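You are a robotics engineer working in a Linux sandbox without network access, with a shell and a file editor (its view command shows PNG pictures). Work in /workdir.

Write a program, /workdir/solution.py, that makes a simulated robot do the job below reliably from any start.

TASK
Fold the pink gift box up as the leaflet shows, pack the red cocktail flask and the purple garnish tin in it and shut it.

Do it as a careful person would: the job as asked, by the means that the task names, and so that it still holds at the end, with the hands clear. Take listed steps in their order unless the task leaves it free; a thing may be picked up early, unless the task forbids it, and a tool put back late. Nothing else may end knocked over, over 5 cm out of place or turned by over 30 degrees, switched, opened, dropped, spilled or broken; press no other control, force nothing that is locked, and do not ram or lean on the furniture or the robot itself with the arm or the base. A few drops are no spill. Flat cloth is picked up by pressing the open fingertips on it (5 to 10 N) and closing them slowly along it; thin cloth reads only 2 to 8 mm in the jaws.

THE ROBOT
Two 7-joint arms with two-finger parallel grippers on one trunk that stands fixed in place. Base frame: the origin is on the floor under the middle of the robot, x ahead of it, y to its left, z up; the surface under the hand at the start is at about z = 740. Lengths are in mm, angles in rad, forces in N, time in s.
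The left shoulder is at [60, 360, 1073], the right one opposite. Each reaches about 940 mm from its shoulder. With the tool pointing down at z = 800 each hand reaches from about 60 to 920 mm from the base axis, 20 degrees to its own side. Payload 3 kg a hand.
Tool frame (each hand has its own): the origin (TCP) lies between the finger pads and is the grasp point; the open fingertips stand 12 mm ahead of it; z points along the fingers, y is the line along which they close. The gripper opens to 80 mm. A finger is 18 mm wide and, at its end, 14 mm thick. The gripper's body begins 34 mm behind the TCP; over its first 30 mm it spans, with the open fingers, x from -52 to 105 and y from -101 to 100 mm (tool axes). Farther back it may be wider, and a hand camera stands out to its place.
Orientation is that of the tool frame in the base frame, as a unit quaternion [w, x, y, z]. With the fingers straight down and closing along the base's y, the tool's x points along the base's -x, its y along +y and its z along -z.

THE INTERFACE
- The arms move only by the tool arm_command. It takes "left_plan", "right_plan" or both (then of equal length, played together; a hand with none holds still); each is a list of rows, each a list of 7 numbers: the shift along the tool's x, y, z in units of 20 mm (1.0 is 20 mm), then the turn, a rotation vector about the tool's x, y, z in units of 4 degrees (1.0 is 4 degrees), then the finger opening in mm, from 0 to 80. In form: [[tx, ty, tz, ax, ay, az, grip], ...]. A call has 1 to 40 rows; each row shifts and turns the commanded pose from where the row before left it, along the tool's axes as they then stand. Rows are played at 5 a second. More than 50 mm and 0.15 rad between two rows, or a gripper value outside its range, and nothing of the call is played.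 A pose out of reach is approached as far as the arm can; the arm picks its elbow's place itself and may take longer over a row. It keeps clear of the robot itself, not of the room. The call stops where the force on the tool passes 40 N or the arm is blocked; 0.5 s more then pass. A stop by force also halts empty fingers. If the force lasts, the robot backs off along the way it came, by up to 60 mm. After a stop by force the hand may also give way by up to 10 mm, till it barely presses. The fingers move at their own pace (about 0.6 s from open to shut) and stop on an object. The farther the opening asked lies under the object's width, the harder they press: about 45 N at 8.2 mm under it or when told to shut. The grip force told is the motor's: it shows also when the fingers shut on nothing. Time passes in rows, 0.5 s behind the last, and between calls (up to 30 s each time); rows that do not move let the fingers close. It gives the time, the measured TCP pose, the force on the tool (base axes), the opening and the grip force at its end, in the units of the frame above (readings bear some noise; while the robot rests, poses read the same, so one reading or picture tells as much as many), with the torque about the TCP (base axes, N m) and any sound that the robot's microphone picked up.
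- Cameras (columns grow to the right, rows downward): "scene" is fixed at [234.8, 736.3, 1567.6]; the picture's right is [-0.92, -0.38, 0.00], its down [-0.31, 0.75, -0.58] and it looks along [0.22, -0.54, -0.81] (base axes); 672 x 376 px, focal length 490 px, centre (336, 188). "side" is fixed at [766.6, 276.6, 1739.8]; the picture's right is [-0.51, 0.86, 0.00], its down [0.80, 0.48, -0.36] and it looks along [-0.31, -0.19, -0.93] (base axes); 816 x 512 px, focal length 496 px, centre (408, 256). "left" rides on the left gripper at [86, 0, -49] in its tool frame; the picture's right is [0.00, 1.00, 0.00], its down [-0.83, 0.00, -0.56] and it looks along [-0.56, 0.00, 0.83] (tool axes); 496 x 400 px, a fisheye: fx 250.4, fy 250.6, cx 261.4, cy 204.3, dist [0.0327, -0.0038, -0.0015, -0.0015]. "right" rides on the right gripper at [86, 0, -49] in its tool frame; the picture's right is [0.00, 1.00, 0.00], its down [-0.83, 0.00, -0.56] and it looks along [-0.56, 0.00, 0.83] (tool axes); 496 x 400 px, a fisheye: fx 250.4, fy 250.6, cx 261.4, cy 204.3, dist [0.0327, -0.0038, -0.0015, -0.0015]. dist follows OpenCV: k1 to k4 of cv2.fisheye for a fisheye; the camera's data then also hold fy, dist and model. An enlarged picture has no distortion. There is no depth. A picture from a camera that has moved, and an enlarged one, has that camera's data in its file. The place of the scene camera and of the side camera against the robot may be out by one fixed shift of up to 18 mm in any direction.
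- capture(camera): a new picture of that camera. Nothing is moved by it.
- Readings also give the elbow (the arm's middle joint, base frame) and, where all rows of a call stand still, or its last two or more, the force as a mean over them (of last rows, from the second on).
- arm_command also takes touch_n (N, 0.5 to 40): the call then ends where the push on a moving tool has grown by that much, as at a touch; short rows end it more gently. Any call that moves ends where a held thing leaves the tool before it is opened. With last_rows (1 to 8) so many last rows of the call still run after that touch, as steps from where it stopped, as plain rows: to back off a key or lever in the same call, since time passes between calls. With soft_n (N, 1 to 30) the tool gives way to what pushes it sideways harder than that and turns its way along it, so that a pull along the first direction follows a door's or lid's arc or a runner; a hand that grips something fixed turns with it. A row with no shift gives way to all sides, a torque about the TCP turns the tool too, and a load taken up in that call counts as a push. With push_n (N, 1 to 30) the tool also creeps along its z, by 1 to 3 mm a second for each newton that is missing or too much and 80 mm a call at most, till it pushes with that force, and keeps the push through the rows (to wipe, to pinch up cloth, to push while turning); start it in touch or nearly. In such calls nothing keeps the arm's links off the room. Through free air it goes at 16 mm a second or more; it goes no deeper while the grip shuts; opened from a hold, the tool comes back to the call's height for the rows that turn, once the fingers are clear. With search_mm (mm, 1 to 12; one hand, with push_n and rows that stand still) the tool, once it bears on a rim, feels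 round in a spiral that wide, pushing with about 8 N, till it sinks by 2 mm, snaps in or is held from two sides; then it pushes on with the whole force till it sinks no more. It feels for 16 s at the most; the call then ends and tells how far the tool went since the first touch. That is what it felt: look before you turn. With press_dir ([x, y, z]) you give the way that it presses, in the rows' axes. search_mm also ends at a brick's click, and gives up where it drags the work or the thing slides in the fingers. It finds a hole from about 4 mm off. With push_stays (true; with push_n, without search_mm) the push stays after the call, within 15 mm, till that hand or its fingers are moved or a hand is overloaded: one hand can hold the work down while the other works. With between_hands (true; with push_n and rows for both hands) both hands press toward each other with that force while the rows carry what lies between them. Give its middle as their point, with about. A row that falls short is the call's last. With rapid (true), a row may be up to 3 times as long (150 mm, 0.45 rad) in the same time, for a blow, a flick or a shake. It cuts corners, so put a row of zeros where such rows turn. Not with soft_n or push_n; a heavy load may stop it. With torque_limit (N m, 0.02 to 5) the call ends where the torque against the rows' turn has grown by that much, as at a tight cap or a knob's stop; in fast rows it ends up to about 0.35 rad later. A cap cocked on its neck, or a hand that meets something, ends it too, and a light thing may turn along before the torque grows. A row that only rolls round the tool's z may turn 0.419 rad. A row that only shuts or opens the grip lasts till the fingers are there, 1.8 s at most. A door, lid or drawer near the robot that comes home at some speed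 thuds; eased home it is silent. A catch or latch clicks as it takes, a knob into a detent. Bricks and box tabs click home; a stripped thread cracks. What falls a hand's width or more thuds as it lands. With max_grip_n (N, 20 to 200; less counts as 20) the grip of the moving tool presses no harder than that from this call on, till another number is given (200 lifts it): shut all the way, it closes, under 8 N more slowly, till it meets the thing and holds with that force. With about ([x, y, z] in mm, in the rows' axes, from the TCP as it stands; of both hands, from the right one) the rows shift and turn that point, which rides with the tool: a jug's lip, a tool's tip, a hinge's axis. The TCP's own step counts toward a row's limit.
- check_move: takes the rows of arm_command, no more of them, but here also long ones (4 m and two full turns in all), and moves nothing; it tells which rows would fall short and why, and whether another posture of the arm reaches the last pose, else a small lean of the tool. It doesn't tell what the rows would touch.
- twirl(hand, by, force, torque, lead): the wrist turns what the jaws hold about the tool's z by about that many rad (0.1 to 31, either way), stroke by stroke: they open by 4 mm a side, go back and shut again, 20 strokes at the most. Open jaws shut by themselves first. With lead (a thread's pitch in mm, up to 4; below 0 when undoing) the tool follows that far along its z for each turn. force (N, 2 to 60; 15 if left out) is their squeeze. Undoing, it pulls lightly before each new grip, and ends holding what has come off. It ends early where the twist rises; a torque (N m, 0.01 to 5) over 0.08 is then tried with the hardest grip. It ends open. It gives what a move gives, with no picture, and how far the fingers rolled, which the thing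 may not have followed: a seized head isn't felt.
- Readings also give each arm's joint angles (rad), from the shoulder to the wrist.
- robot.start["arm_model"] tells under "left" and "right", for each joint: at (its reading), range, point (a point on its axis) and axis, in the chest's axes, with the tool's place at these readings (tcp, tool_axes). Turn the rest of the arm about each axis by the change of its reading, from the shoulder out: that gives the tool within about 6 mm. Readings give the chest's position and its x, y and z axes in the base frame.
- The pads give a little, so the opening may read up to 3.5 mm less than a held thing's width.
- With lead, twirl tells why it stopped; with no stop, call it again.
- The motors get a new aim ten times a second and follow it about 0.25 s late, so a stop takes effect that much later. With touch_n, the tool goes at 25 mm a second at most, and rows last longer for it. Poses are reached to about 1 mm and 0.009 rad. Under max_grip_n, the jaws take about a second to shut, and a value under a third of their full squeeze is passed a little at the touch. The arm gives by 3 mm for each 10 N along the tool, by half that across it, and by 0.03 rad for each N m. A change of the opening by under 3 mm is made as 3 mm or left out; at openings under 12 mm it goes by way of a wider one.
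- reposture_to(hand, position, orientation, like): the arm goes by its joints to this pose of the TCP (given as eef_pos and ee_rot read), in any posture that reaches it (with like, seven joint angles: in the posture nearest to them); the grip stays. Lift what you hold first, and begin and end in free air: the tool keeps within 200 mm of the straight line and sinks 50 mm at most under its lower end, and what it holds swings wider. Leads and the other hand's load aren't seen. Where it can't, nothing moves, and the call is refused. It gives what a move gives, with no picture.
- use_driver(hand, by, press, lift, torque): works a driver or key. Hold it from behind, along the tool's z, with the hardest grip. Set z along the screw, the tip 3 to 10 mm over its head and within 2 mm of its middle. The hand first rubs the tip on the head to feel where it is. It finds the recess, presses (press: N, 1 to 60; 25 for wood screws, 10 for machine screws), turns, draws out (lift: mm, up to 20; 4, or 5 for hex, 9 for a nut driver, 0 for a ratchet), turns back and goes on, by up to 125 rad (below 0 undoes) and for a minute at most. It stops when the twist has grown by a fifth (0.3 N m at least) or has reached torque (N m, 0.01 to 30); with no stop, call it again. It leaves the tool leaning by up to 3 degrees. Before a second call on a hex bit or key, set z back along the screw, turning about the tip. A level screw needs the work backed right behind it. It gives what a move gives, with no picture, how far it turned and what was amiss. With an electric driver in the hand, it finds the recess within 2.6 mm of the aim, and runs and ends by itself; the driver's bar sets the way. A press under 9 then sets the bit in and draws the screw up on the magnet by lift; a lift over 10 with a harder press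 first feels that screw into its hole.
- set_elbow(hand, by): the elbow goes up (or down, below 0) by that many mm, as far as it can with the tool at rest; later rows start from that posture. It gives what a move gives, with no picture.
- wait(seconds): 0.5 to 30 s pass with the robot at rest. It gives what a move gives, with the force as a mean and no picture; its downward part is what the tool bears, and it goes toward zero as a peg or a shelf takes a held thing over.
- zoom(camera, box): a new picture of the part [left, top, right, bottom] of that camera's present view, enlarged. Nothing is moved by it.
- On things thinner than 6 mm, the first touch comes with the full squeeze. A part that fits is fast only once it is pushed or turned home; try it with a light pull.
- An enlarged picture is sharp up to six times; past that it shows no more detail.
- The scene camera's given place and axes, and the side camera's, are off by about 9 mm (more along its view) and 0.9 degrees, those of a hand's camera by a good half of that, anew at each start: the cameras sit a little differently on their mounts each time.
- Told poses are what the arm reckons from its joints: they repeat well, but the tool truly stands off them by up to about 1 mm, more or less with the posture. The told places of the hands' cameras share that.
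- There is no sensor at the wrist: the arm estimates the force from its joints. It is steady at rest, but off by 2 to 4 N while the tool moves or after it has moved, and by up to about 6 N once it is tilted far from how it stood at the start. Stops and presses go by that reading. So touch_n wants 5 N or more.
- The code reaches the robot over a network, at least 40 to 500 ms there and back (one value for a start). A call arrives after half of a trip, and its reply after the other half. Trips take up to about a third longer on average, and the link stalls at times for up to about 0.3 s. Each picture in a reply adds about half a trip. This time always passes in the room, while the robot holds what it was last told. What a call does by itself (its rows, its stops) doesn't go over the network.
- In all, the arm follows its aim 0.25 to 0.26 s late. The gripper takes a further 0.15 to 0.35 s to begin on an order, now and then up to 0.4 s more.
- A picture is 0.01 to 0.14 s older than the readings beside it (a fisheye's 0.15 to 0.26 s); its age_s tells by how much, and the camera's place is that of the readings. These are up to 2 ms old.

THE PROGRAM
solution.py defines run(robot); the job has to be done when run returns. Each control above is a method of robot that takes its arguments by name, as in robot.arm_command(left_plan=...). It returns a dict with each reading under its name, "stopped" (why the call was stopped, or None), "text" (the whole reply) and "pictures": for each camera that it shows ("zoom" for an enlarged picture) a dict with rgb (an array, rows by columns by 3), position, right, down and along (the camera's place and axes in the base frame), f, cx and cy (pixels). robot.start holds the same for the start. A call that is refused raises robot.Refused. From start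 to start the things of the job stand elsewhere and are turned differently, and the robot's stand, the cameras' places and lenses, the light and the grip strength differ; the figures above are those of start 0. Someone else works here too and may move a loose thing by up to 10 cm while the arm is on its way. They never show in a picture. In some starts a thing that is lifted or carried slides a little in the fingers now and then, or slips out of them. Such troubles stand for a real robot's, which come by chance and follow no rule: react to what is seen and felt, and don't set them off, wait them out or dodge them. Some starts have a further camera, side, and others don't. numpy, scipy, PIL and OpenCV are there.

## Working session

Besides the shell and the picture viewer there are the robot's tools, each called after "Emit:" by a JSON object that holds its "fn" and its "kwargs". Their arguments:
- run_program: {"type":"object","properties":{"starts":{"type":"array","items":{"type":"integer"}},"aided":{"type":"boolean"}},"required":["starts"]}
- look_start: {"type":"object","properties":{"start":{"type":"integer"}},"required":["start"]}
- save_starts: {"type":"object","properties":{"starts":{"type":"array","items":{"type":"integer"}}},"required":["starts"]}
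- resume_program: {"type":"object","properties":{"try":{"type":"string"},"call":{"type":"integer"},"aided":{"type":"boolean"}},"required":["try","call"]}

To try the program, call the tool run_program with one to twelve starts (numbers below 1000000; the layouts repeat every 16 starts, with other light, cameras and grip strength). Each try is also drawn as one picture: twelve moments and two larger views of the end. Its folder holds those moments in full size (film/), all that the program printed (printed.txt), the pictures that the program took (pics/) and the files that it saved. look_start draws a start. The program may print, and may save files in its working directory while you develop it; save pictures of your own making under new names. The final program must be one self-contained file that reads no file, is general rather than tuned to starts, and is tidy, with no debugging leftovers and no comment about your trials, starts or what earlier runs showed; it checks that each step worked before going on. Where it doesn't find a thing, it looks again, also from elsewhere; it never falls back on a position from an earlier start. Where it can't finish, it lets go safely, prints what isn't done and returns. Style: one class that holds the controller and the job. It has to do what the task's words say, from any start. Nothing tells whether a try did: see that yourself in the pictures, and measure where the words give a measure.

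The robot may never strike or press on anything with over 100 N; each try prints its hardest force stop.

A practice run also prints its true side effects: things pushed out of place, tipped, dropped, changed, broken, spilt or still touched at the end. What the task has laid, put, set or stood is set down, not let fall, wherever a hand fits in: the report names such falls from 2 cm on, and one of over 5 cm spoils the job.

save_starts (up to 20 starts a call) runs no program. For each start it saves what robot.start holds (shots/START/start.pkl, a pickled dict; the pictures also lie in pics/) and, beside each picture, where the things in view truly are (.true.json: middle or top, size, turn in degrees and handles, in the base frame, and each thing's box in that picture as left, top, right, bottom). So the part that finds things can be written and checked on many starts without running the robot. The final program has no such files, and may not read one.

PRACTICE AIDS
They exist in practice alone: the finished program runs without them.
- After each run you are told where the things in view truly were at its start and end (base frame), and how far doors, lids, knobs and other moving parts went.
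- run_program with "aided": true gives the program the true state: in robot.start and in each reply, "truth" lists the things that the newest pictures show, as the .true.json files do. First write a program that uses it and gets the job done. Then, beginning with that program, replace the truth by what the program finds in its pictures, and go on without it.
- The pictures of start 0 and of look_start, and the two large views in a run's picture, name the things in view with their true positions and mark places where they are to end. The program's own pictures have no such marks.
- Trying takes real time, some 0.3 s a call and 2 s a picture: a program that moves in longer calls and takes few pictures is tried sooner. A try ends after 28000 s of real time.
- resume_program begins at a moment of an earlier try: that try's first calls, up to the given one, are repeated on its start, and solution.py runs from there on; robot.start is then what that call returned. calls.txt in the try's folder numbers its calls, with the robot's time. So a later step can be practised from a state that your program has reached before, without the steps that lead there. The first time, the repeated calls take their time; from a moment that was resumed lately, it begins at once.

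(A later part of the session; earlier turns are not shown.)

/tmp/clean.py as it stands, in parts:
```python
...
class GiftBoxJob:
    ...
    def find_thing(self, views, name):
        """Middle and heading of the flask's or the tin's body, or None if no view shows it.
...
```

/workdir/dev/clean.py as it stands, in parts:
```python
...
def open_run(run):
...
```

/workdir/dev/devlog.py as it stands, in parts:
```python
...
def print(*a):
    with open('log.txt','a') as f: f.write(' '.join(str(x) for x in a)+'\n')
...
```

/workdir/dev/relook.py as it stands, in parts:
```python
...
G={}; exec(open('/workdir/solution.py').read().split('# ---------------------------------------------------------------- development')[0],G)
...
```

View /tmp/ends089.png

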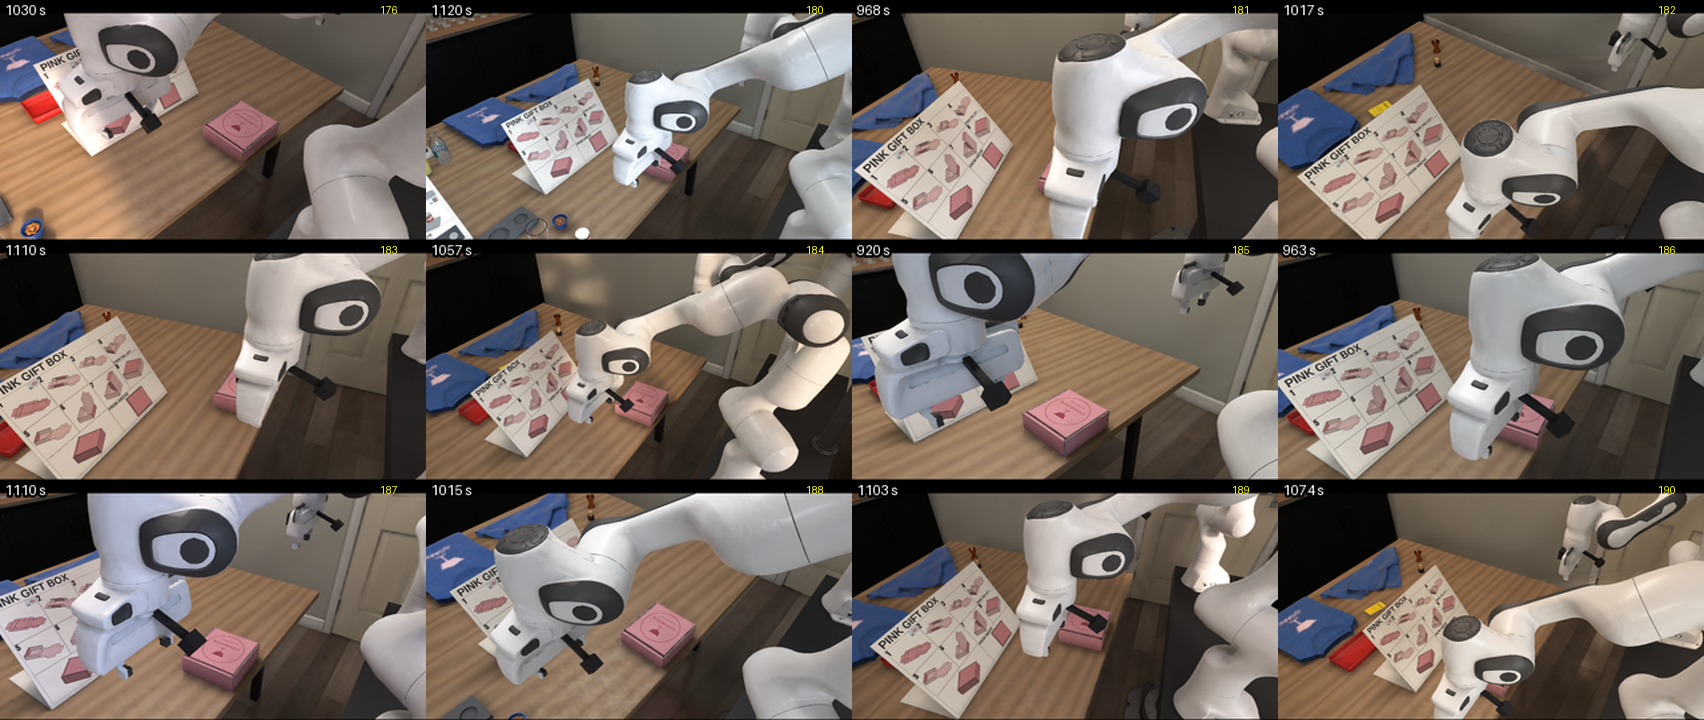

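Emit:
{"fn": "run_program", "kwargs": {"starts": [191,192,193,194,195,196,199,200]}}

```text
start 191: the program ran to its end; ended at 955 s after 596 calls; force stops 0; side effects: none; picture: runs/090_start191/film.png
truly, at the start (base frame, mm): pink gift box middle [686.0, 156.0, 741.0], turned 11.0 degrees; red cocktail flask middle [829.0, -237.0, 749.0], turned 148.0 degrees; pink gift box inside top [686.0, 158.0, 743.0], turned 11.0 degrees; purple garnish tin middle [604.0, -243.0, 748.0], turned -164.0 degrees; pink gift box left side middle [585.0, 136.0, 741.0], turned to -0.0 degrees (shut 90.0, open 0.0); pink gift box left back ear middle [564.0, 241.0, 741.0], turned to 0.0 degrees (shut 90.0, open 0.0); pink gift box left front ear middle [607.0, 30.0, 741.0], turned to -0.0 degrees (shut 90.0, open 0.0); pink gift box back wall middle [665.0, 262.0, 741.0], turned to -0.0 degrees (shut 90.0, open 0.0); pink gift box left lid wing middle [553.0, 348.0, 741.0], turned to 0.0 degrees (shut 90.0, open 0.0); pink gift box front wall middle [708.0, 50.0, 741.0], turned to -0.0 degrees (shut 90.0, open 0.0); pink gift box wall top middle [714.0, 21.0, 741.0], turned to -0.0 degrees (shut 90.0, open 0.0); pink gift box lid middle [644.0, 363.0, 741.0], turned to 0.0 degrees (shut 90.0, open 0.0); pink gift box inner wall middle [720.0, -8.0, 741.0], turned to -0.0 degrees (shut 90.0, open 0.0); pink gift box right side middle [788.0, 177.0, 741.0], turned to -0.0 degrees (shut 90.0, open 0.0); pink gift box right back ear middle [766.0, 282.0, 741.0], turned to 0.0 degrees (shut 90.0, open 0.0); pink gift box right front ear middle [809.0, 71.0, 741.0], turned to -0.0 degrees (shut 90.0, open 0.0)
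truly, at the end (base frame, mm): pink gift box middle [595.0, 175.0, 741.0], turned -178.0 degrees; red cocktail flask middle [588.0, 194.0, 752.0], turned 92.0 degrees; pink gift box inside top [595.0, 173.0, 743.0], turned -178.0 degrees; purple garnish tin middle [596.0, 135.0, 751.0], turned 108.0 degrees; red oak chip tin middle [595.0, 620.0, 763.0], turned -90.0 degrees; pink gift box wall top middle [592.0, 254.0, 795.0], turned to 90.0 degrees (shut 90.0, open 0.0); pink gift box right front ear middle [545.0, 252.0, 768.0], turned to 89.6 degrees (shut 90.0, open 0.0); oak smoker top middle [592.0, 713.0, 759.0], turned -90.0 degrees; pink gift box front wall middle [592.0, 257.0, 768.0], turned to 89.5 degrees (shut 90.0, open 0.0); pink gift box right back ear middle [551.0, 95.0, 768.0], turned to 89.5 degrees (shut 90.0, open 0.0); pink gift box lid flap middle [592.0, 245.0, 775.0], turned to 88.0 degrees (shut 90.0, open 0.0); pink gift box inner wall middle [592.0, 250.0, 768.0], turned to 89.3 degrees (shut 90.0, open 0.0); blue almond dish middle [700.0, 615.0, 754.0], turned -90.0 degrees; pink gift box back wall middle [598.0, 92.0, 768.0], turned to 87.6 degrees (shut 90.0, open 0.0); pink gift box left front ear middle [639.0, 255.0, 768.0], turned to 89.6 degrees (shut 90.0, open 0.0); small whisky glass middle [700.0, 697.0, 780.0], turned -90.0 degrees
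truly, parts that move: pink gift box left side turns from 90 (shut) to 0 (open) degrees: -0 at the start, -0 to 126.7 on the way, 89.2 at the end; pink gift box left back ear turns from 90 (shut) to 0 (open) degrees: 0 at the start, 0 to 139.7 on the way, 89.4 at the end; pink gift box left front ear turns from 90 (shut) to 0 (open) degrees: -0 at the start, -0 to 139.8 on the way, 89.6 at the end; pink gift box back wall turns from 90 (shut) to 0 (open) degrees: -0 at the start, -2.2 to 90.5 on the way, 87.6 at the end; pink gift box left lid wing turns from 90 (shut) to 0 (open) degrees: 0 at the start, 0 to 154.8 on the way, 92.2 at the end; pink gift box front wall turns from 90 (shut) to 0 (open) degrees: -0 at the start, -1 to 90.7 on the way, 89.5 at the end; pink gift box wall top turns from 90 (shut) to 0 (open) degrees: -0 at the start, -0.1 to 97.9 on the way, 90 at the end; pink gift box lid turns from 90 (shut) to 0 (open) degrees: 0 at the start, -1.1 to 91.7 on the way, 91.7 at the end
The box is folded, packed and shut.

start 192: the program ran to its end; ended at 987 s after 582 calls; force stops 0; side effects: none; picture: runs/090_start192/film.png
truly, at the start (base frame, mm): pink gift box middle [458.0, 306.0, 741.0], turned -176.0 degrees; red cocktail flask middle [666.0, -131.0, 749.0], turned -35.0 degrees; pink gift box inside top [458.0, 304.0, 743.0], turned -176.0 degrees; purple garnish tin middle [408.0, -93.0, 748.0], turned 162.0 degrees; pink gift box left front ear middle [553.0, 421.0, 741.0], turned to -0.0 degrees (shut 90.0, open 0.0); pink gift box left side middle [561.0, 314.0, 741.0], turned to -0.0 degrees (shut 90.0, open 0.0); pink gift box front wall middle [450.0, 414.0, 741.0], turned to -0.0 degrees (shut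 90.0, open 0.0); pink gift box wall top middle [448.0, 444.0, 741.0], turned to -0.0 degrees (shut 90.0, open 0.0); pink gift box inner wall middle [446.0, 473.0, 741.0], turned to -0.0 degrees (shut 90.0, open 0.0); pink gift box lid flap middle [481.0, -3.0, 741.0], turned to 0.0 degrees (shut 90.0, open 0.0); leaflet middle [780.0, 341.0, 873.0], turned -88.0 degrees; pink gift box left back ear middle [569.0, 206.0, 741.0], turned to 0.0 degrees (shut 90.0, open 0.0); pink gift box right front ear middle [348.0, 406.0, 741.0], turned to -0.0 degrees (shut 90.0, open 0.0); pink gift box right side middle [355.0, 298.0, 741.0], turned to -0.0 degrees (shut 90.0, open 0.0); pink gift box back wall middle [466.0, 198.0, 741.0], turned to -0.0 degrees (shut 90.0, open 0.0); pink gift box left lid wing middle [567.0, 99.0, 741.0], turned to 0.0 degrees (shut 90.0, open 0.0)
truly, at the end (base frame, mm): pink gift box middle [450.0, 169.0, 741.0], turned -180.0 degrees; red cocktail flask middle [448.0, 190.0, 752.0], turned -90.0 degrees; pink gift box inside top [450.0, 168.0, 743.0], turned -180.0 degrees; purple garnish tin middle [448.0, 128.0, 751.0], turned 72.0 degrees; pink gift box wall top middle [449.0, 248.0, 795.0], turned to 90.4 degrees (shut 90.0, open 0.0); pink gift box front wall middle [449.0, 251.0, 768.0], turned to 89.5 degrees (shut 90.0, open 0.0); pink gift box lid flap middle [449.0, 240.0, 773.0], turned to 87.6 degrees (shut 90.0, open 0.0); pink gift box inner wall middle [449.0, 244.0, 768.0], turned to 88.8 degrees (shut 90.0, open 0.0); pink gift box left front ear middle [497.0, 248.0, 768.0], turned to 89.6 degrees (shut 90.0, open 0.0); pink gift box right front ear middle [402.0, 247.0, 768.0], turned to 89.6 degrees (shut 90.0,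 open 0.0); pink gift box back wall middle [450.0, 87.0, 768.0], turned to 87.6 degrees (shut 90.0, open 0.0); pink gift box right back ear middle [403.0, 91.0, 768.0], turned to 89.5 degrees (shut 90.0, open 0.0); pink gift box left back ear middle [498.0, 91.0, 768.0], turned to 89.4 degrees (shut 90.0, open 0.0); red oak chip tin middle [445.0, 770.0, 763.0], turned -90.0 degrees; blue almond dish middle [550.0, 765.0, 754.0], turned -90.0 degrees; pink gift box lid middle [450.0, 162.0, 795.0], turned to 92.1 degrees (shut 90.0, open 0.0)
truly, parts that move: pink gift box left front ear turns from 90 (shut) to 0 (open) degrees: -0 at the start, -0 to 139.1 on the way, 89.6 at the end; pink gift box left side turns from 90 (shut) to 0 (open) degrees: -0 at the start, -0 to 133.6 on the way, 89.3 at the end; pink gift box front wall turns from 90 (shut) to 0 (open) degrees: -0 at the start, -2 to 90.6 on the way, 89.5 at the end; pink gift box wall top turns from 90 (shut) to 0 (open) degrees: -0 at the start, -0.5 to 97.6 on the way, 90.4 at the end; pink gift box inner wall turns from 90 (shut) to 0 (open) degrees: -0 at the start, -0.3 to 101.4 on the way, 88.8 at the end; pink gift box lid flap turns from 90 (shut) to 0 (open) degrees: 0 at the start, 0 to 115.3 on the way, 87.6 at the end; pink gift box left back ear turns from 90 (shut) to 0 (open) degrees: 0 at the start, -0.2 to 141.1 on the way, 89.4 at the end; pink gift box right front ear turns from 90 (shut) to 0 (open) degrees: -0 at the start, -0 to 138.9 on the way, 89.6 at the end
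raise the far side: the right hand finds no way
The box is folded, packed and shut.

start 193: the program ran to its end; ended at 995 s after 602 calls; force stops 0; side effects: none; picture: runs/090_start193/film.png
truly, at the start (base frame, mm): pink gift box middle [545.0, 201.0, 741.0], turned -163.0 degrees; red cocktail flask middle [483.0, -146.0, 749.0], turned 141.0 degrees; pink gift box inside top [546.0, 199.0, 743.0], turned -163.0 degrees; purple garnish tin middle [730.0, -186.0, 748.0], turned -81.0 degrees; pink gift box left front ear middle [613.0, 333.0, 741.0], turned to -0.0 degrees (shut 90.0, open 0.0); pink gift box front wall middle [514.0, 305.0, 741.0], turned to -0.0 degrees (shut 90.0, open 0.0); pink gift box wall top middle [506.0, 333.0, 741.0], turned to -0.0 degrees (shut 90.0, open 0.0); pink gift box inner wall middle [498.0, 362.0, 741.0], turned to -0.0 degrees (shut 90.0, open 0.0); pink gift box left side middle [644.0, 230.0, 741.0], turned to -0.0 degrees (shut 90.0, open 0.0); pink gift box right front ear middle [416.0, 275.0, 741.0], turned to -0.0 degrees (shut 90.0, open 0.0); pink gift box right side middle [446.0, 172.0, 741.0], turned to -0.0 degrees (shut 90.0, open 0.0); leaflet middle [840.0, 372.0, 873.0], turned -88.0 degrees; pink gift box lid flap middle [634.0, -96.0, 741.0], turned to 0.0 degrees (shut 90.0, open 0.0); pink gift box left back ear middle [675.0, 127.0, 741.0], turned to 0.0 degrees (shut 90.0, open 0.0); pink gift box back wall middle [576.0, 97.0, 741.0], turned to -0.0 degrees (shut 90.0, open 0.0); pink gift box right lid wing middle [518.0, -31.0, 741.0], turned to 0.0 degrees (shut 90.0, open 0.0)
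truly, at the end (base frame, mm): pink gift box middle [496.0, 184.0, 741.0], turned -179.0 degrees; red cocktail flask middle [493.0, 205.0, 752.0], turned -90.0 degrees; pink gift box inside top [496.0, 182.0, 743.0], turned -179.0 degrees; purple garnish tin middle [494.0, 147.0, 751.0], turned -175.0 degrees; pink gift box wall top middle [495.0, 262.0, 795.0], turned to 90.1 degrees (shut 90.0, open 0.0); pink gift box front wall middle [495.0, 265.0, 768.0], turned to 89.5 degrees (shut 90.0, open 0.0); pink gift box lid flap middle [495.0, 254.0, 774.0], turned to 87.7 degrees (shut 90.0, open 0.0); pink gift box inner wall middle [495.0, 258.0, 768.0], turned to 89.1 degrees (shut 90.0, open 0.0); pink gift box left front ear middle [542.0, 263.0, 768.0], turned to 89.6 degrees (shut 90.0, open 0.0); pink gift box right back ear middle [450.0, 105.0, 768.0], turned to 89.5 degrees (shut 90.0, open 0.0); pink gift box back wall middle [497.0, 101.0, 768.0], turned to 87.6 degrees (shut 90.0, open 0.0); red oak chip tin middle [495.0, 770.0, 763.0], turned -90.0 degrees; pink gift box left back ear middle [544.0, 106.0, 768.0], turned to 89.4 degrees (shut 90.0, open 0.0); pink gift box lid middle [496.0, 176.0, 795.0], turned to 91.9 degrees (shut 90.0, open 0.0); pink gift box right lid wing middle [424.0, 179.0, 775.0], turned to 90.5 degrees (shut 90.0, open 0.0); blue almond dish middle [600.0, 765.0, 754.0], turned -90.0 degrees
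truly, parts that move: pink gift box left front ear turns from 90 (shut) to 0 (open) degrees: -0 at the start, -0.1 to 138.6 on the way, 89.6 at the end; pink gift box front wall turns from 90 (shut) to 0 (open) degrees: -0 at the start, -1.3 to 90.5 on the way, 89.5 at the end; pink gift box wall top turns from 90 (shut) to 0 (open) degrees: -0 at the start, -0.2 to 98.1 on the way, 90.1 at the end; pink gift box inner wall turns from 90 (shut) to 0 (open) degrees: -0 at the start, -0.2 to 100.2 on the way, 89.1 at the end; pink gift box left side turns from 90 (shut) to 0 (open) degrees: -0 at the start, -0 to 133.7 on the way, 89.2 at the end; pink gift box right front ear turns from 90 (shut) to 0 (open) degrees: -0 at the start, -0 to 138.6 on the way, 89.6 at the end; pink gift box right side turns from 90 (shut) to 0 (open) degrees: -0 at the start, -0 to 127.2 on the way, 89.8 at the end; pink gift box lid flap turns from 90 (shut) to 0 (open) degrees: 0 at the start, 0 to 114.9 on the way, 87.7 at the end
The box is folded, packed and shut.

start 194: the program ran to its end; ended at 1078 s after 660 calls; force stops 0; side effects: none; picture: runs/090_start194/film.png
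truly, at the start (base frame, mm): pink gift box middle [555.0, 152.0, 741.0], turned -168.0 degrees; red cocktail flask middle [618.0, -227.0, 749.0], turned -91.0 degrees; pink gift box inside top [555.0, 150.0, 743.0], turned -168.0 degrees; purple garnish tin middle [444.0, -122.0, 748.0], turned -172.0 degrees; pink gift box front wall middle [531.0, 258.0, 741.0], turned to -0.0 degrees (shut 90.0, open 0.0); pink gift box wall top middle [525.0, 287.0, 741.0], turned to -0.0 degrees (shut 90.0, open 0.0); pink gift box right front ear middle [431.0, 235.0, 741.0], turned to -0.0 degrees (shut 90.0, open 0.0); pink gift box inner wall middle [518.0, 315.0, 741.0], turned to -0.0 degrees (shut 90.0, open 0.0); pink gift box lid flap middle [622.0, -150.0, 741.0], turned to 0.0 degrees (shut 90.0, open 0.0); pink gift box right side middle [454.0, 129.0, 741.0], turned to -0.0 degrees (shut 90.0, open 0.0); pink gift box left front ear middle [632.0, 279.0, 741.0], turned to -0.0 degrees (shut 90.0, open 0.0); pink gift box lid middle [600.0, -54.0, 741.0], turned to 0.0 degrees (shut 90.0, open 0.0); pink gift box left lid wing middle [691.0, -38.0, 741.0], turned to 0.0 degrees (shut 90.0, open 0.0); pink gift box left side middle [655.0, 174.0, 741.0], turned to -0.0 degrees (shut 90.0, open 0.0); pink gift box right lid wing middle [511.0, -78.0, 741.0], turned to 0.0 degrees (shut 90.0, open 0.0); pink gift box back wall middle [578.0, 46.0, 741.0], turned to -0.0 degrees (shut 90.0, open 0.0)
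truly, at the end (base frame, mm): pink gift box middle [493.0, 183.0, 741.0], turned -177.0 degrees; red cocktail flask middle [489.0, 202.0, 752.0], turned -89.0 degrees; pink gift box inside top [493.0, 182.0, 743.0], turned -177.0 degrees; purple garnish tin middle [493.0, 141.0, 751.0], turned 100.0 degrees; pink gift box wall top middle [489.0, 262.0, 795.0], turned to 89.3 degrees (shut 90.0, open 0.0); red oak chip tin middle [495.0, 720.0, 763.0], turned -90.0 degrees; pink gift box front wall middle [489.0, 265.0, 768.0], turned to 89.5 degrees (shut 90.0, open 0.0); pink gift box right front ear middle [442.0, 260.0, 768.0], turned to 89.6 degrees (shut 90.0, open 0.0); pink gift box lid flap middle [490.0, 254.0, 774.0], turned to 87.9 degrees (shut 90.0, open 0.0); pink gift box inner wall middle [489.0, 258.0, 768.0], turned to 90.0 degrees (shut 90.0, open 0.0); pink gift box left front ear middle [537.0, 264.0, 768.0], turned to 89.6 degrees (shut 90.0, open 0.0); pink gift box right back ear middle [450.0, 103.0, 768.0], turned to 89.5 degrees (shut 90.0, open 0.0); blue almond dish middle [600.0, 715.0, 754.0], turned -90.0 degrees; pink gift box back wall middle [497.0, 101.0, 768.0], turned to 87.6 degrees (shut 90.0, open 0.0); pink gift box left back ear middle [544.0, 107.0, 768.0], turned to 89.4 degrees (shut 90.0, open 0.0); pink gift box lid middle [493.0, 176.0, 795.0], turned to 91.7 degrees (shut 90.0, open 0.0)
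truly, parts that move: pink gift box front wall turns from 90 (shut) to 0 (open) degrees: -0 at the start, -1.4 to 90.5 on the way, 89.5 at the end; pink gift box wall top turns from 90 (shut) to 0 (open) degrees: -0 at the start, -0.3 to 98 on the way, 89.3 at the end; pink gift box right front ear turns from 90 (shut) to 0 (open) degrees: -0 at the start, -0 to 140.7 on the way, 89.6 at the end; pink gift box inner wall turns from 90 (shut) to 0 (open) degrees: -0 at the start, -0.2 to 109 on the way, 90 at the end; pink gift box lid flap turns from 90 (shut) to 0 (open) degrees: 0 at the start, 0 to 115 on the way, 87.9 at the end; pink gift box right side turns from 90 (shut) to 0 (open) degrees: -0 at the start, -0 to 126.3 on the way, 89.9 at the end; pink gift box left front ear turns from 90 (shut) to 0 (open) degrees: -0 at the start, -0.2 to 140.7 on the way, 89.6 at the end; pink gift box lid turns from 90 (shut) to 0 (open) degrees: 0 at the start, -1 to 91.7 on the way, 91.7 at the end
raise the near side: not done yet
The box is folded, packed and shut.

start 195: the program ran to its end; ended at 1197 s after 687 calls; force stops 0; side effects: none; picture: runs/090_start195/film.png
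truly, at the start (base frame, mm): pink gift box middle [649.0, 300.0, 741.0], turned 17.0 degrees; red cocktail flask middle [631.0, -22.0, 749.0], turned 77.0 degrees; pink gift box inside top [649.0, 301.0, 743.0], turned 17.0 degrees; purple garnish tin middle [865.0, 46.0, 748.0], turned 150.0 degrees; pink gift box left back ear middle [519.0, 371.0, 741.0], turned to 0.0 degrees (shut 90.0, open 0.0); pink gift box left side middle [551.0, 269.0, 741.0], turned to -0.0 degrees (shut 90.0, open 0.0); pink gift box back wall middle [617.0, 403.0, 741.0], turned to -0.0 degrees (shut 90.0, open 0.0); pink gift box left lid wing middle [497.0, 477.0, 741.0], turned to 0.0 degrees (shut 90.0, open 0.0); pink gift box lid middle [586.0, 501.0, 741.0], turned to 0.0 degrees (shut 90.0, open 0.0); pink gift box left front ear middle [583.0, 166.0, 741.0], turned to -0.0 degrees (shut 90.0, open 0.0); pink gift box right back ear middle [715.0, 433.0, 741.0], turned to 0.0 degrees (shut 90.0, open 0.0); pink gift box front wall middle [682.0, 196.0, 741.0], turned to -0.0 degrees (shut 90.0, open 0.0); pink gift box right lid wing middle [673.0, 532.0, 741.0], turned to 0.0 degrees (shut 90.0, open 0.0); pink gift box right side middle [748.0, 330.0, 741.0], turned to -0.0 degrees (shut 90.0, open 0.0); pink gift box lid flap middle [557.0, 595.0, 741.0], turned to 0.0 degrees (shut 90.0, open 0.0); pink gift box wall top middle [690.0, 168.0, 741.0], turned to -0.0 degrees (shut 90.0, open 0.0)
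truly, at the end (base frame, mm): pink gift box middle [551.0, 197.0, 741.0], turned -180.0 degrees; red cocktail flask middle [549.0, 217.0, 752.0], turned 90.0 degrees; pink gift box inside top [551.0, 196.0, 743.0], turned -180.0 degrees; purple garnish tin middle [550.0, 159.0, 751.0], turned 60.0 degrees; pink gift box wall top middle [551.0, 276.0, 795.0], turned to 90.1 degrees (shut 90.0, open 0.0); pink gift box right front ear middle [504.0, 276.0, 768.0], turned to 89.6 degrees (shut 90.0, open 0.0); pink gift box front wall middle [551.0, 279.0, 768.0], turned to 89.5 degrees (shut 90.0, open 0.0); pink gift box lid flap middle [551.0, 268.0, 776.0], turned to 88.3 degrees (shut 90.0, open 0.0); pink gift box inner wall middle [551.0, 272.0, 768.0], turned to 89.1 degrees (shut 90.0, open 0.0); pink gift box left front ear middle [599.0, 276.0, 768.0], turned to 89.6 degrees (shut 90.0, open 0.0); pink gift box right back ear middle [505.0, 119.0, 768.0], turned to 89.5 degrees (shut 90.0, open 0.0); pink gift box right lid wing middle [480.0, 194.0, 776.0], turned to 91.7 degrees (shut 90.0, open 0.0); pink gift box lid middle [551.0, 190.0, 796.0], turned to 91.3 degrees (shut 90.0, open 0.0); pink gift box right side middle [475.0, 197.0, 768.0], turned to 90.0 degrees (shut 90.0, open 0.0); pink gift box back wall middle [552.0, 115.0, 768.0], turned to 87.5 degrees (shut 90.0, open 0.0); pink gift box left back ear middle [599.0, 119.0, 768.0], turned to 89.4 degrees (shut 90.0, open 0.0)
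truly, parts that move: pink gift box left back ear turns from 90 (shut) to 0 (open) degrees: 0 at the start, 0 to 139.8 on the way, 89.4 at the end; pink gift box left side turns from 90 (shut) to 0 (open) degrees: -0 at the start, -0 to 126.8 on the way, 89.2 at the end; pink gift box back wall turns from 90 (shut) to 0 (open) degrees: -0 at the start, -2.2 to 90.5 on the way, 87.5 at the end; pink gift box left lid wing turns from 90 (shut) to 0 (open) degrees: 0 at the start, 0 to 153.7 on the way, 91.7 at the end; pink gift box lid turns from 90 (shut) to 0 (open) degrees: 0 at the start, -1.1 to 91.3 on the way, 91.3 at the end; pink gift box left front ear turns from 90 (shut) to 0 (open) degrees: -0 at the start, -0 to 143 on the way, 89.6 at the end; pink gift box right back ear turns from 90 (shut) to 0 (open) degrees: 0 at the start, 0 to 135.6 on the way, 89.5 at the end; pink gift box front wall turns from 90 (shut) to 0 (open) degrees: -0 at the start, -0.6 to 90.7 on the way, 89.5 at the end
The box is folded, packed and shut.

start 196: the program ran to its end; ended at 911 s after 548 calls; force stops 0; side effects: none; picture: runs/090_start196/film.png
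truly, at the start (base frame, mm): pink gift box middle [671.0, 89.0, 741.0], turned -160.0 degrees; red cocktail flask middle [585.0, -340.0, 749.0], turned -5.0 degrees; pink gift box inside top [671.0, 87.0, 743.0], turned -160.0 degrees; purple garnish tin middle [791.0, -290.0, 748.0], turned 149.0 degrees; pink gift box right front ear middle [536.0, 153.0, 741.0], turned to -0.0 degrees (shut 90.0, open 0.0); pink gift box front wall middle [633.0, 190.0, 741.0], turned to -0.0 degrees (shut 90.0, open 0.0); pink gift box wall top middle [622.0, 218.0, 741.0], turned to -0.0 degrees (shut 90.0, open 0.0); pink gift box inner wall middle [612.0, 246.0, 741.0], turned to -0.0 degrees (shut 90.0, open 0.0); pink gift box right side middle [574.0, 53.0, 741.0], turned to -0.0 degrees (shut 90.0, open 0.0); pink gift box left front ear middle [729.0, 225.0, 741.0], turned to -0.0 degrees (shut 90.0, open 0.0); pink gift box left side middle [767.0, 125.0, 741.0], turned to -0.0 degrees (shut 90.0, open 0.0); pink gift box right lid wing middle [659.0, -145.0, 741.0], turned to 0.0 degrees (shut 90.0, open 0.0); pink gift box right back ear middle [612.0, -48.0, 741.0], turned to 0.0 degrees (shut 90.0, open 0.0); pink gift box back wall middle [708.0, -13.0, 741.0], turned to -0.0 degrees (shut 90.0, open 0.0); pink gift box lid flap middle [779.0, -201.0, 741.0], turned to 0.0 degrees (shut 90.0, open 0.0); pink gift box left back ear middle [805.0, 24.0, 741.0], turned to 0.0 degrees (shut 90.0, open 0.0)
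truly, at the end (base frame, mm): pink gift box middle [604.0, 178.0, 741.0], turned -179.0 degrees; red cocktail flask middle [600.0, 198.0, 752.0], turned -89.0 degrees; pink gift box inside top [604.0, 176.0, 743.0], turned -179.0 degrees; purple garnish tin middle [607.0, 141.0, 751.0], turned 60.0 degrees; red oak chip tin middle [595.0, 620.0, 763.0], turned -90.0 degrees; pink gift box wall top middle [603.0, 256.0, 795.0], turned to 88.9 degrees (shut 90.0, open 0.0); pink gift box right front ear middle [556.0, 255.0, 768.0], turned to 89.6 degrees (shut 90.0, open 0.0); oak smoker top middle [592.0, 713.0, 759.0], turned -90.0 degrees; pink gift box front wall middle [603.0, 260.0, 768.0], turned to 89.5 degrees (shut 90.0, open 0.0); blue almond dish middle [700.0, 615.0, 754.0], turned -90.0 degrees; pink gift box lid flap middle [603.0, 248.0, 774.0], turned to 88.5 degrees (shut 90.0, open 0.0); pink gift box inner wall middle [603.0, 253.0, 768.0], turned to 90.3 degrees (shut 90.0, open 0.0); pink gift box right back ear middle [558.0, 99.0, 768.0], turned to 89.5 degrees (shut 90.0, open 0.0); pink gift box back wall middle [606.0, 95.0, 768.0], turned to 88.1 degrees (shut 90.0, open 0.0); pink gift box left front ear middle [650.0, 257.0, 768.0], turned to 89.6 degrees (shut 90.0, open 0.0); small whisky glass middle [700.0, 697.0, 780.0], turned -90.0 degrees
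truly, parts that move: pink gift box right front ear turns from 90 (shut) to 0 (open) degrees: -0 at the start, -0 to 136.7 on the way, 89.6 at the end; pink gift box front wall turns from 90 (shut) to 0 (open) degrees: -0 at the start, -1.3 to 90.6 on the way, 89.5 at the end; pink gift box wall top turns from 90 (shut) to 0 (open) degrees: -0 at the start, -0.1 to 98.1 on the way, 88.9 at the end; pink gift box inner wall turns from 90 (shut) to 0 (open) degrees: -0 at the start, -0 to 107.3 on the way, 90.3 at the end; pink gift box right side turns from 90 (shut) to 0 (open) degrees: -0 at the start, -0 to 126.7 on the way, 89.7 at the end; pink gift box left front ear turns from 90 (shut) to 0 (open) degrees: -0 at the start, -0 to 139.8 on the way, 89.6 at the end; pink gift box left side turns from 90 (shut) to 0 (open) degrees: -0 at the start, -0 to 132.3 on the way, 89.2 at the end; pink gift box right lid wing turns from 90 (shut) to 0 (open) degrees: 0 at the start, -0.4 to 152.6 on the way, 91.1 at the end
The box is folded, packed and shut.

start 199: the program ran to its end; ended at 1400 s after 711 calls; force stops 0; side effects: none; picture: runs/090_start199/film.png
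truly, at the start (base frame, mm): pink gift box middle [638.0, 234.0, 741.0], turned 161.0 degrees; red cocktail flask middle [785.0, -68.0, 749.0], turned -30.0 degrees; pink gift box inside top [637.0, 232.0, 743.0], turned 161.0 degrees; purple garnish tin middle [594.0, -173.0, 748.0], turned -81.0 degrees; pink gift box right side middle [540.0, 266.0, 741.0], turned to -0.0 degrees (shut 90.0, open 0.0); pink gift box lid flap middle [540.0, -60.0, 741.0], turned to 0.0 degrees (shut 90.0, open 0.0); pink gift box right front ear middle [575.0, 368.0, 741.0], turned to -0.0 degrees (shut 90.0, open 0.0); pink gift box right back ear middle [506.0, 164.0, 741.0], turned to 0.0 degrees (shut 90.0, open 0.0); pink gift box front wall middle [672.0, 336.0, 741.0], turned to -0.0 degrees (shut 90.0, open 0.0); pink gift box back wall middle [604.0, 131.0, 741.0], turned to -0.0 degrees (shut 90.0, open 0.0); pink gift box wall top middle [682.0, 365.0, 741.0], turned to -0.0 degrees (shut 90.0, open 0.0); pink gift box left lid wing middle [657.0, 1.0, 741.0], turned to 0.0 degrees (shut 90.0, open 0.0); pink gift box lid middle [571.0, 33.0, 741.0], turned to -0.0 degrees (shut 90.0, open 0.0); pink gift box inner wall middle [691.0, 393.0, 741.0], turned to -0.0 degrees (shut 90.0, open 0.0); pink gift box left side middle [736.0, 201.0, 741.0], turned to -0.0 degrees (shut 90.0, open 0.0); pink gift box right lid wing middle [482.0, 60.0, 741.0], turned to 0.0 degrees (shut 90.0, open 0.0)
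truly, at the end (base frame, mm): pink gift box middle [603.0, 177.0, 741.0], turned -180.0 degrees; red cocktail flask middle [602.0, 197.0, 752.0], turned 90.0 degrees; pink gift box inside top [603.0, 175.0, 743.0], turned -180.0 degrees; purple garnish tin middle [603.0, 141.0, 751.0], turned 173.0 degrees; pink gift box wall top middle [603.0, 255.0, 795.0], turned to 90.0 degrees (shut 90.0, open 0.0); pink gift box right front ear middle [556.0, 255.0, 768.0], turned to 89.6 degrees (shut 90.0, open 0.0); pink gift box front wall middle [603.0, 259.0, 768.0], turned to 89.5 degrees (shut 90.0, open 0.0); pink gift box inner wall middle [603.0, 251.0, 768.0], turned to 89.2 degrees (shut 90.0, open 0.0); pink gift box lid flap middle [603.0, 247.0, 772.0], turned to 88.3 degrees (shut 90.0, open 0.0); pink gift box right back ear middle [557.0, 98.0, 768.0], turned to 89.5 degrees (shut 90.0, open 0.0); pink gift box back wall middle [604.0, 95.0, 768.0], turned to 88.7 degrees (shut 90.0, open 0.0); pink gift box left front ear middle [650.0, 255.0, 768.0], turned to 89.6 degrees (shut 90.0, open 0.0); pink gift box right lid wing middle [532.0, 173.0, 774.0], turned to 92.0 degrees (shut 90.0, open 0.0); pink gift box right side middle [527.0, 176.0, 768.0], turned to 90.0 degrees (shut 90.0, open 0.0); pink gift box left back ear middle [651.0, 99.0, 768.0], turned to 89.5 degrees (shut 90.0, open 0.0); pink gift box lid middle [603.0, 171.0, 794.0], turned to 91.7 degrees (shut 90.0, open 0.0)
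truly, parts that move: pink gift box right side turns from 90 (shut) to 0 (open) degrees: -0 at the start, -0 to 126.4 on the way, 90 at the end; pink gift box lid flap turns from 90 (shut) to 0 (open) degrees: 0 at the start, 0 to 112.6 on the way, 88.3 at the end; pink gift box right front ear turns from 90 (shut) to 0 (open) degrees: -0 at the start, -0 to 133.2 on the way, 89.6 at the end; pink gift box right back ear turns from 90 (shut) to 0 (open) degrees: 0 at the start, 0 to 138.3 on the way, 89.5 at the end; pink gift box front wall turns from 90 (shut) to 0 (open) degrees: -0 at the start, -1.8 to 90.5 on the way, 89.5 at the end; pink gift box back wall turns from 90 (shut) to 0 (open) degrees: -0 at the start, -2.2 to 90.5 on the way, 88.7 at the end; pink gift box wall top turns from 90 (shut) to 0 (open) degrees: -0 at the start, -0.4 to 97.8 on the way, 90 at the end; pink gift box left lid wing turns from 90 (shut) to 0 (open) degrees: 0 at the start, 0 to 152.5 on the way, 91 at the end
pack the flask: the flask is out of reach
pack the flask: the flask is out of reach
The box is folded, packed and shut.

start 200: the program ran to its end; ended at 998 s after 665 calls; force stops 0; side effects: none; picture: runs/090_start200/film.png
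truly, at the start (base frame, mm): pink gift box middle [571.0, 160.0, 741.0], turned -150.0 degrees; red cocktail flask middle [535.0, -191.0, 749.0], turned -138.0 degrees; pink gift box inside top [572.0, 158.0, 743.0], turned -150.0 degrees; purple garnish tin middle [853.0, -189.0, 748.0], turned 52.0 degrees; pink gift box wall top middle [501.0, 279.0, 741.0], turned to -0.0 degrees (shut 90.0, open 0.0); pink gift box front wall middle [516.0, 253.0, 741.0], turned to -0.0 degrees (shut 90.0, open 0.0); pink gift box inner wall middle [486.0, 305.0, 741.0], turned to -0.0 degrees (shut 90.0, open 0.0); pink gift box left front ear middle [606.0, 305.0, 741.0], turned to -0.0 degrees (shut 90.0, open 0.0); pink gift box left side middle [660.0, 212.0, 741.0], turned to -0.0 degrees (shut 90.0, open 0.0); pink gift box right front ear middle [428.0, 201.0, 741.0], turned to -0.0 degrees (shut 90.0, open 0.0); pink gift box right lid wing middle [599.0, -72.0, 741.0], turned to 0.0 degrees (shut 90.0, open 0.0); pink gift box right side middle [482.0, 108.0, 741.0], turned to -0.0 degrees (shut 90.0, open 0.0); pink gift box lid flap middle [727.0, -107.0, 741.0], turned to 0.0 degrees (shut 90.0, open 0.0); pink gift box lid middle [677.0, -22.0, 741.0], turned to 0.0 degrees (shut 90.0, open 0.0); pink gift box right back ear middle [536.0, 15.0, 741.0], turned to 0.0 degrees (shut 90.0, open 0.0); leaflet middle [824.0, 422.0, 873.0], turned -82.0 degrees
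truly, at the end (base frame, mm): pink gift box middle [503.0, 177.0, 741.0], turned -180.0 degrees; red cocktail flask middle [498.0, 197.0, 752.0], turned -90.0 degrees; pink gift box inside top [503.0, 175.0, 743.0], turned -180.0 degrees; purple garnish tin middle [503.0, 137.0, 751.0], turned -38.0 degrees; pink gift box wall top middle [502.0, 256.0, 795.0], turned to 89.5 degrees (shut 90.0, open 0.0); pink gift box right front ear middle [455.0, 255.0, 768.0], turned to 89.6 degrees (shut 90.0, open 0.0); pink gift box front wall middle [502.0, 259.0, 768.0], turned to 89.5 degrees (shut 90.0, open 0.0); pink gift box lid flap middle [502.0, 247.0, 775.0], turned to 88.2 degrees (shut 90.0, open 0.0); pink gift box inner wall middle [502.0, 252.0, 768.0], turned to 89.7 degrees (shut 90.0, open 0.0); pink gift box left front ear middle [550.0, 256.0, 768.0], turned to 89.6 degrees (shut 90.0, open 0.0); pink gift box right back ear middle [456.0, 98.0, 768.0], turned to 89.5 degrees (shut 90.0, open 0.0); pink gift box back wall middle [503.0, 94.0, 768.0], turned to 87.5 degrees (shut 90.0, open 0.0); red oak chip tin middle [495.0, 770.0, 763.0], turned -90.0 degrees; pink gift box left back ear middle [551.0, 99.0, 768.0], turned to 89.4 degrees (shut 90.0, open 0.0); pink gift box lid middle [503.0, 170.0, 796.0], turned to 91.4 degrees (shut 90.0, open 0.0); blue almond dish middle [600.0, 765.0, 754.0], turned -90.0 degrees
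truly, parts that move: pink gift box wall top turns from 90 (shut) to 0 (open) degrees: -0 at the start, -0.1 to 97.9 on the way, 89.5 at the end; pink gift box front wall turns from 90 (shut) to 0 (open) degrees: -0 at the start, -1 to 90.5 on the way, 89.5 at the end; pink gift box inner wall turns from 90 (shut) to 0 (open) degrees: -0 at the start, -0 to 110.7 on the way, 89.7 at the end; pink gift box left front ear turns from 90 (shut) to 0 (open) degrees: -0 at the start, -0 to 142 on the way, 89.6 at the end; pink gift box left side turns from 90 (shut) to 0 (open) degrees: -0 at the start, -0 to 132.9 on the way, 89.2 at the end; pink gift box right front ear turns from 90 (shut) to 0 (open) degrees: -0 at the start, -0 to 136.2 on the way, 89.6 at the end; pink gift box right lid wing turns from 90 (shut) to 0 (open) degrees: 0 at the start, -0.1 to 152.1 on the way, 90.7 at the end; pink gift box right side turns from 90 (shut) to 0 (open) degrees: -0 at the start, -0 to 126.3 on the way, 89.5 at the end
The box is folded, packed and shut.
```

```bash
cd /workdir; cat > /tmp/s199.py <<'EOF'
import sys; sys.path.insert(0,'/workdir/dev')
from clean import *
s,F,view=open_run('090_start199')
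T={int(l.split()[0]):float(l.split()[1]) for l in open('/workdir/runs/090_start199/calls.txt') if l.split() and l.split()[0].isdigit()}
far=(np.array([440.,400,1400]),G['DOWN']); last=None
for c,f in F.items():
    if 'right' in f and (T[c]<260 or T[c]>850 or c%3==0):
        r=s.find_thing([view(f,far)],'flask')
        if r and (last is None or np.linalg.norm(r[0]-last)>10):
            print(c,T[c],r[0].round(),round(r[1]),'from shoulder',round(np.linalg.norm(r[0]-G['SHOULDER']['right']))); last=r[0]
EOF
timeout 200 python3 /tmp/s199.py
```

```text
8 10.9 [783. -73.] 61 from shoulder 777
11 15.3 [761. -79.] 277 from shoulder 755
14 20.0 [782. -73.] 60 from shoulder 777
81 120.2 [ 800. -103.] 60 from shoulder 783
603 1187.1 [759. -90.] 14 from shoulder 749
644 1262.4 [616. 183.] 180 from shoulder 777
```

View /workdir/runs/090_start199/film.png

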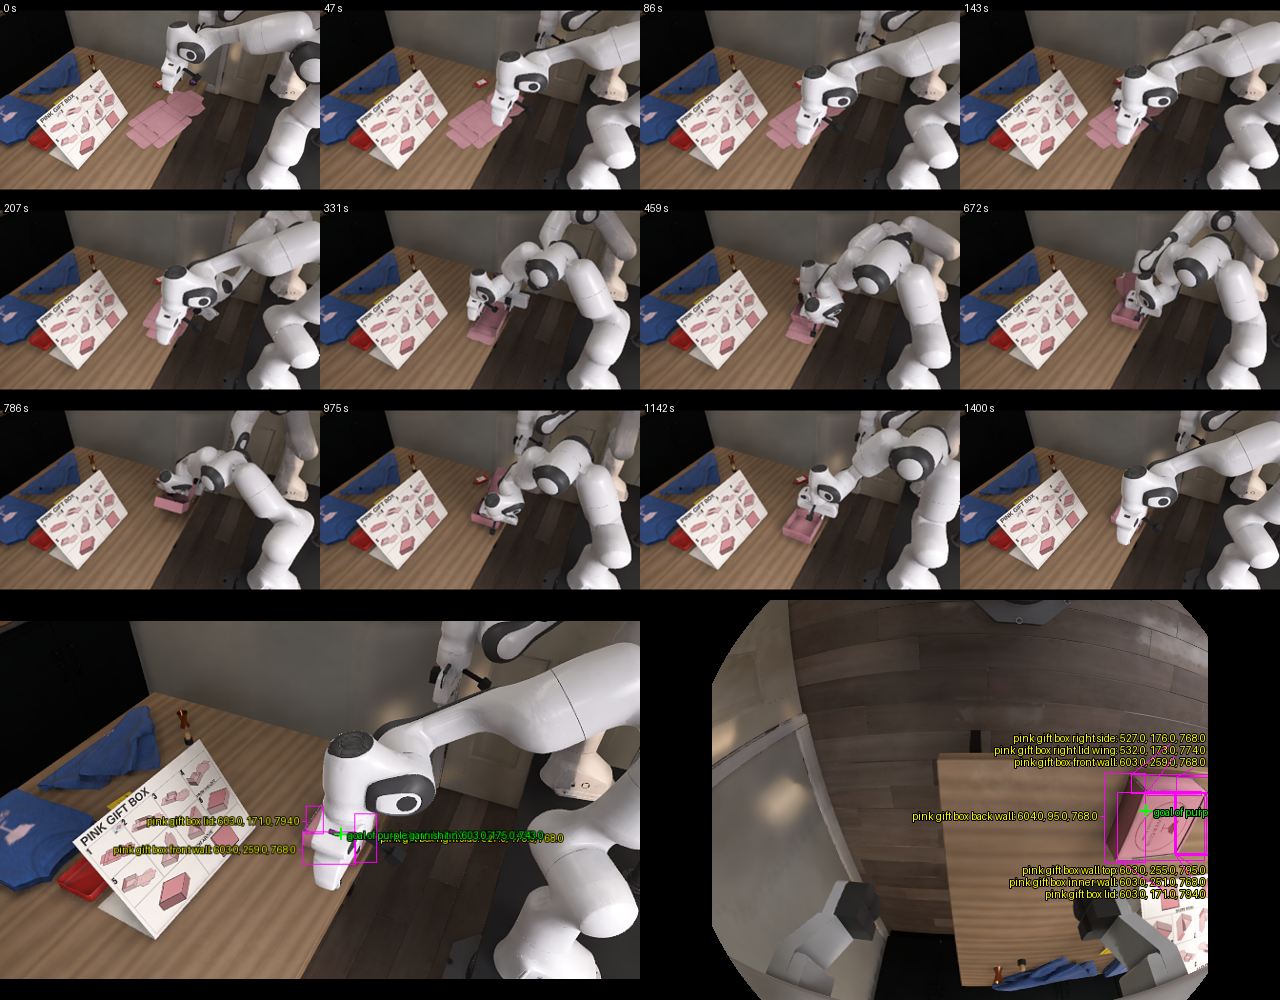

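```bash
cd /workdir && cmp solution.py keep/solution_089.py && cmp solution.py runs/090_start200/solution.py && echo "same file as tried" ; grep -n "^class \|^def run\|^import\|^from" solution.py; grep -nE "open\(|pickle|truth|\.json|imwrite|imread|TODO|debug" solution.py; grep -niE "#.*(start [0-9]|trial|earlier run|layout)" solution.py; python3 -m pyflakes solution.py 2>&1 | head -3; grep -h "left the tool\|slipped" runs/089_*/printed.txt runs/090_*/printed.txt | wc -l
```

```text
same file as tried
6:from contextlib import contextmanager, nullcontext, suppress
7:from itertools import islice, product
9:import cv2
10:import numpy as np
11:from scipy.spatial.distance import cdist
12:from scipy.spatial.transform import Rotation
163:class GiftBoxJob:
1826:def run(robot):
python3.13: No module named pyflakes
0
```

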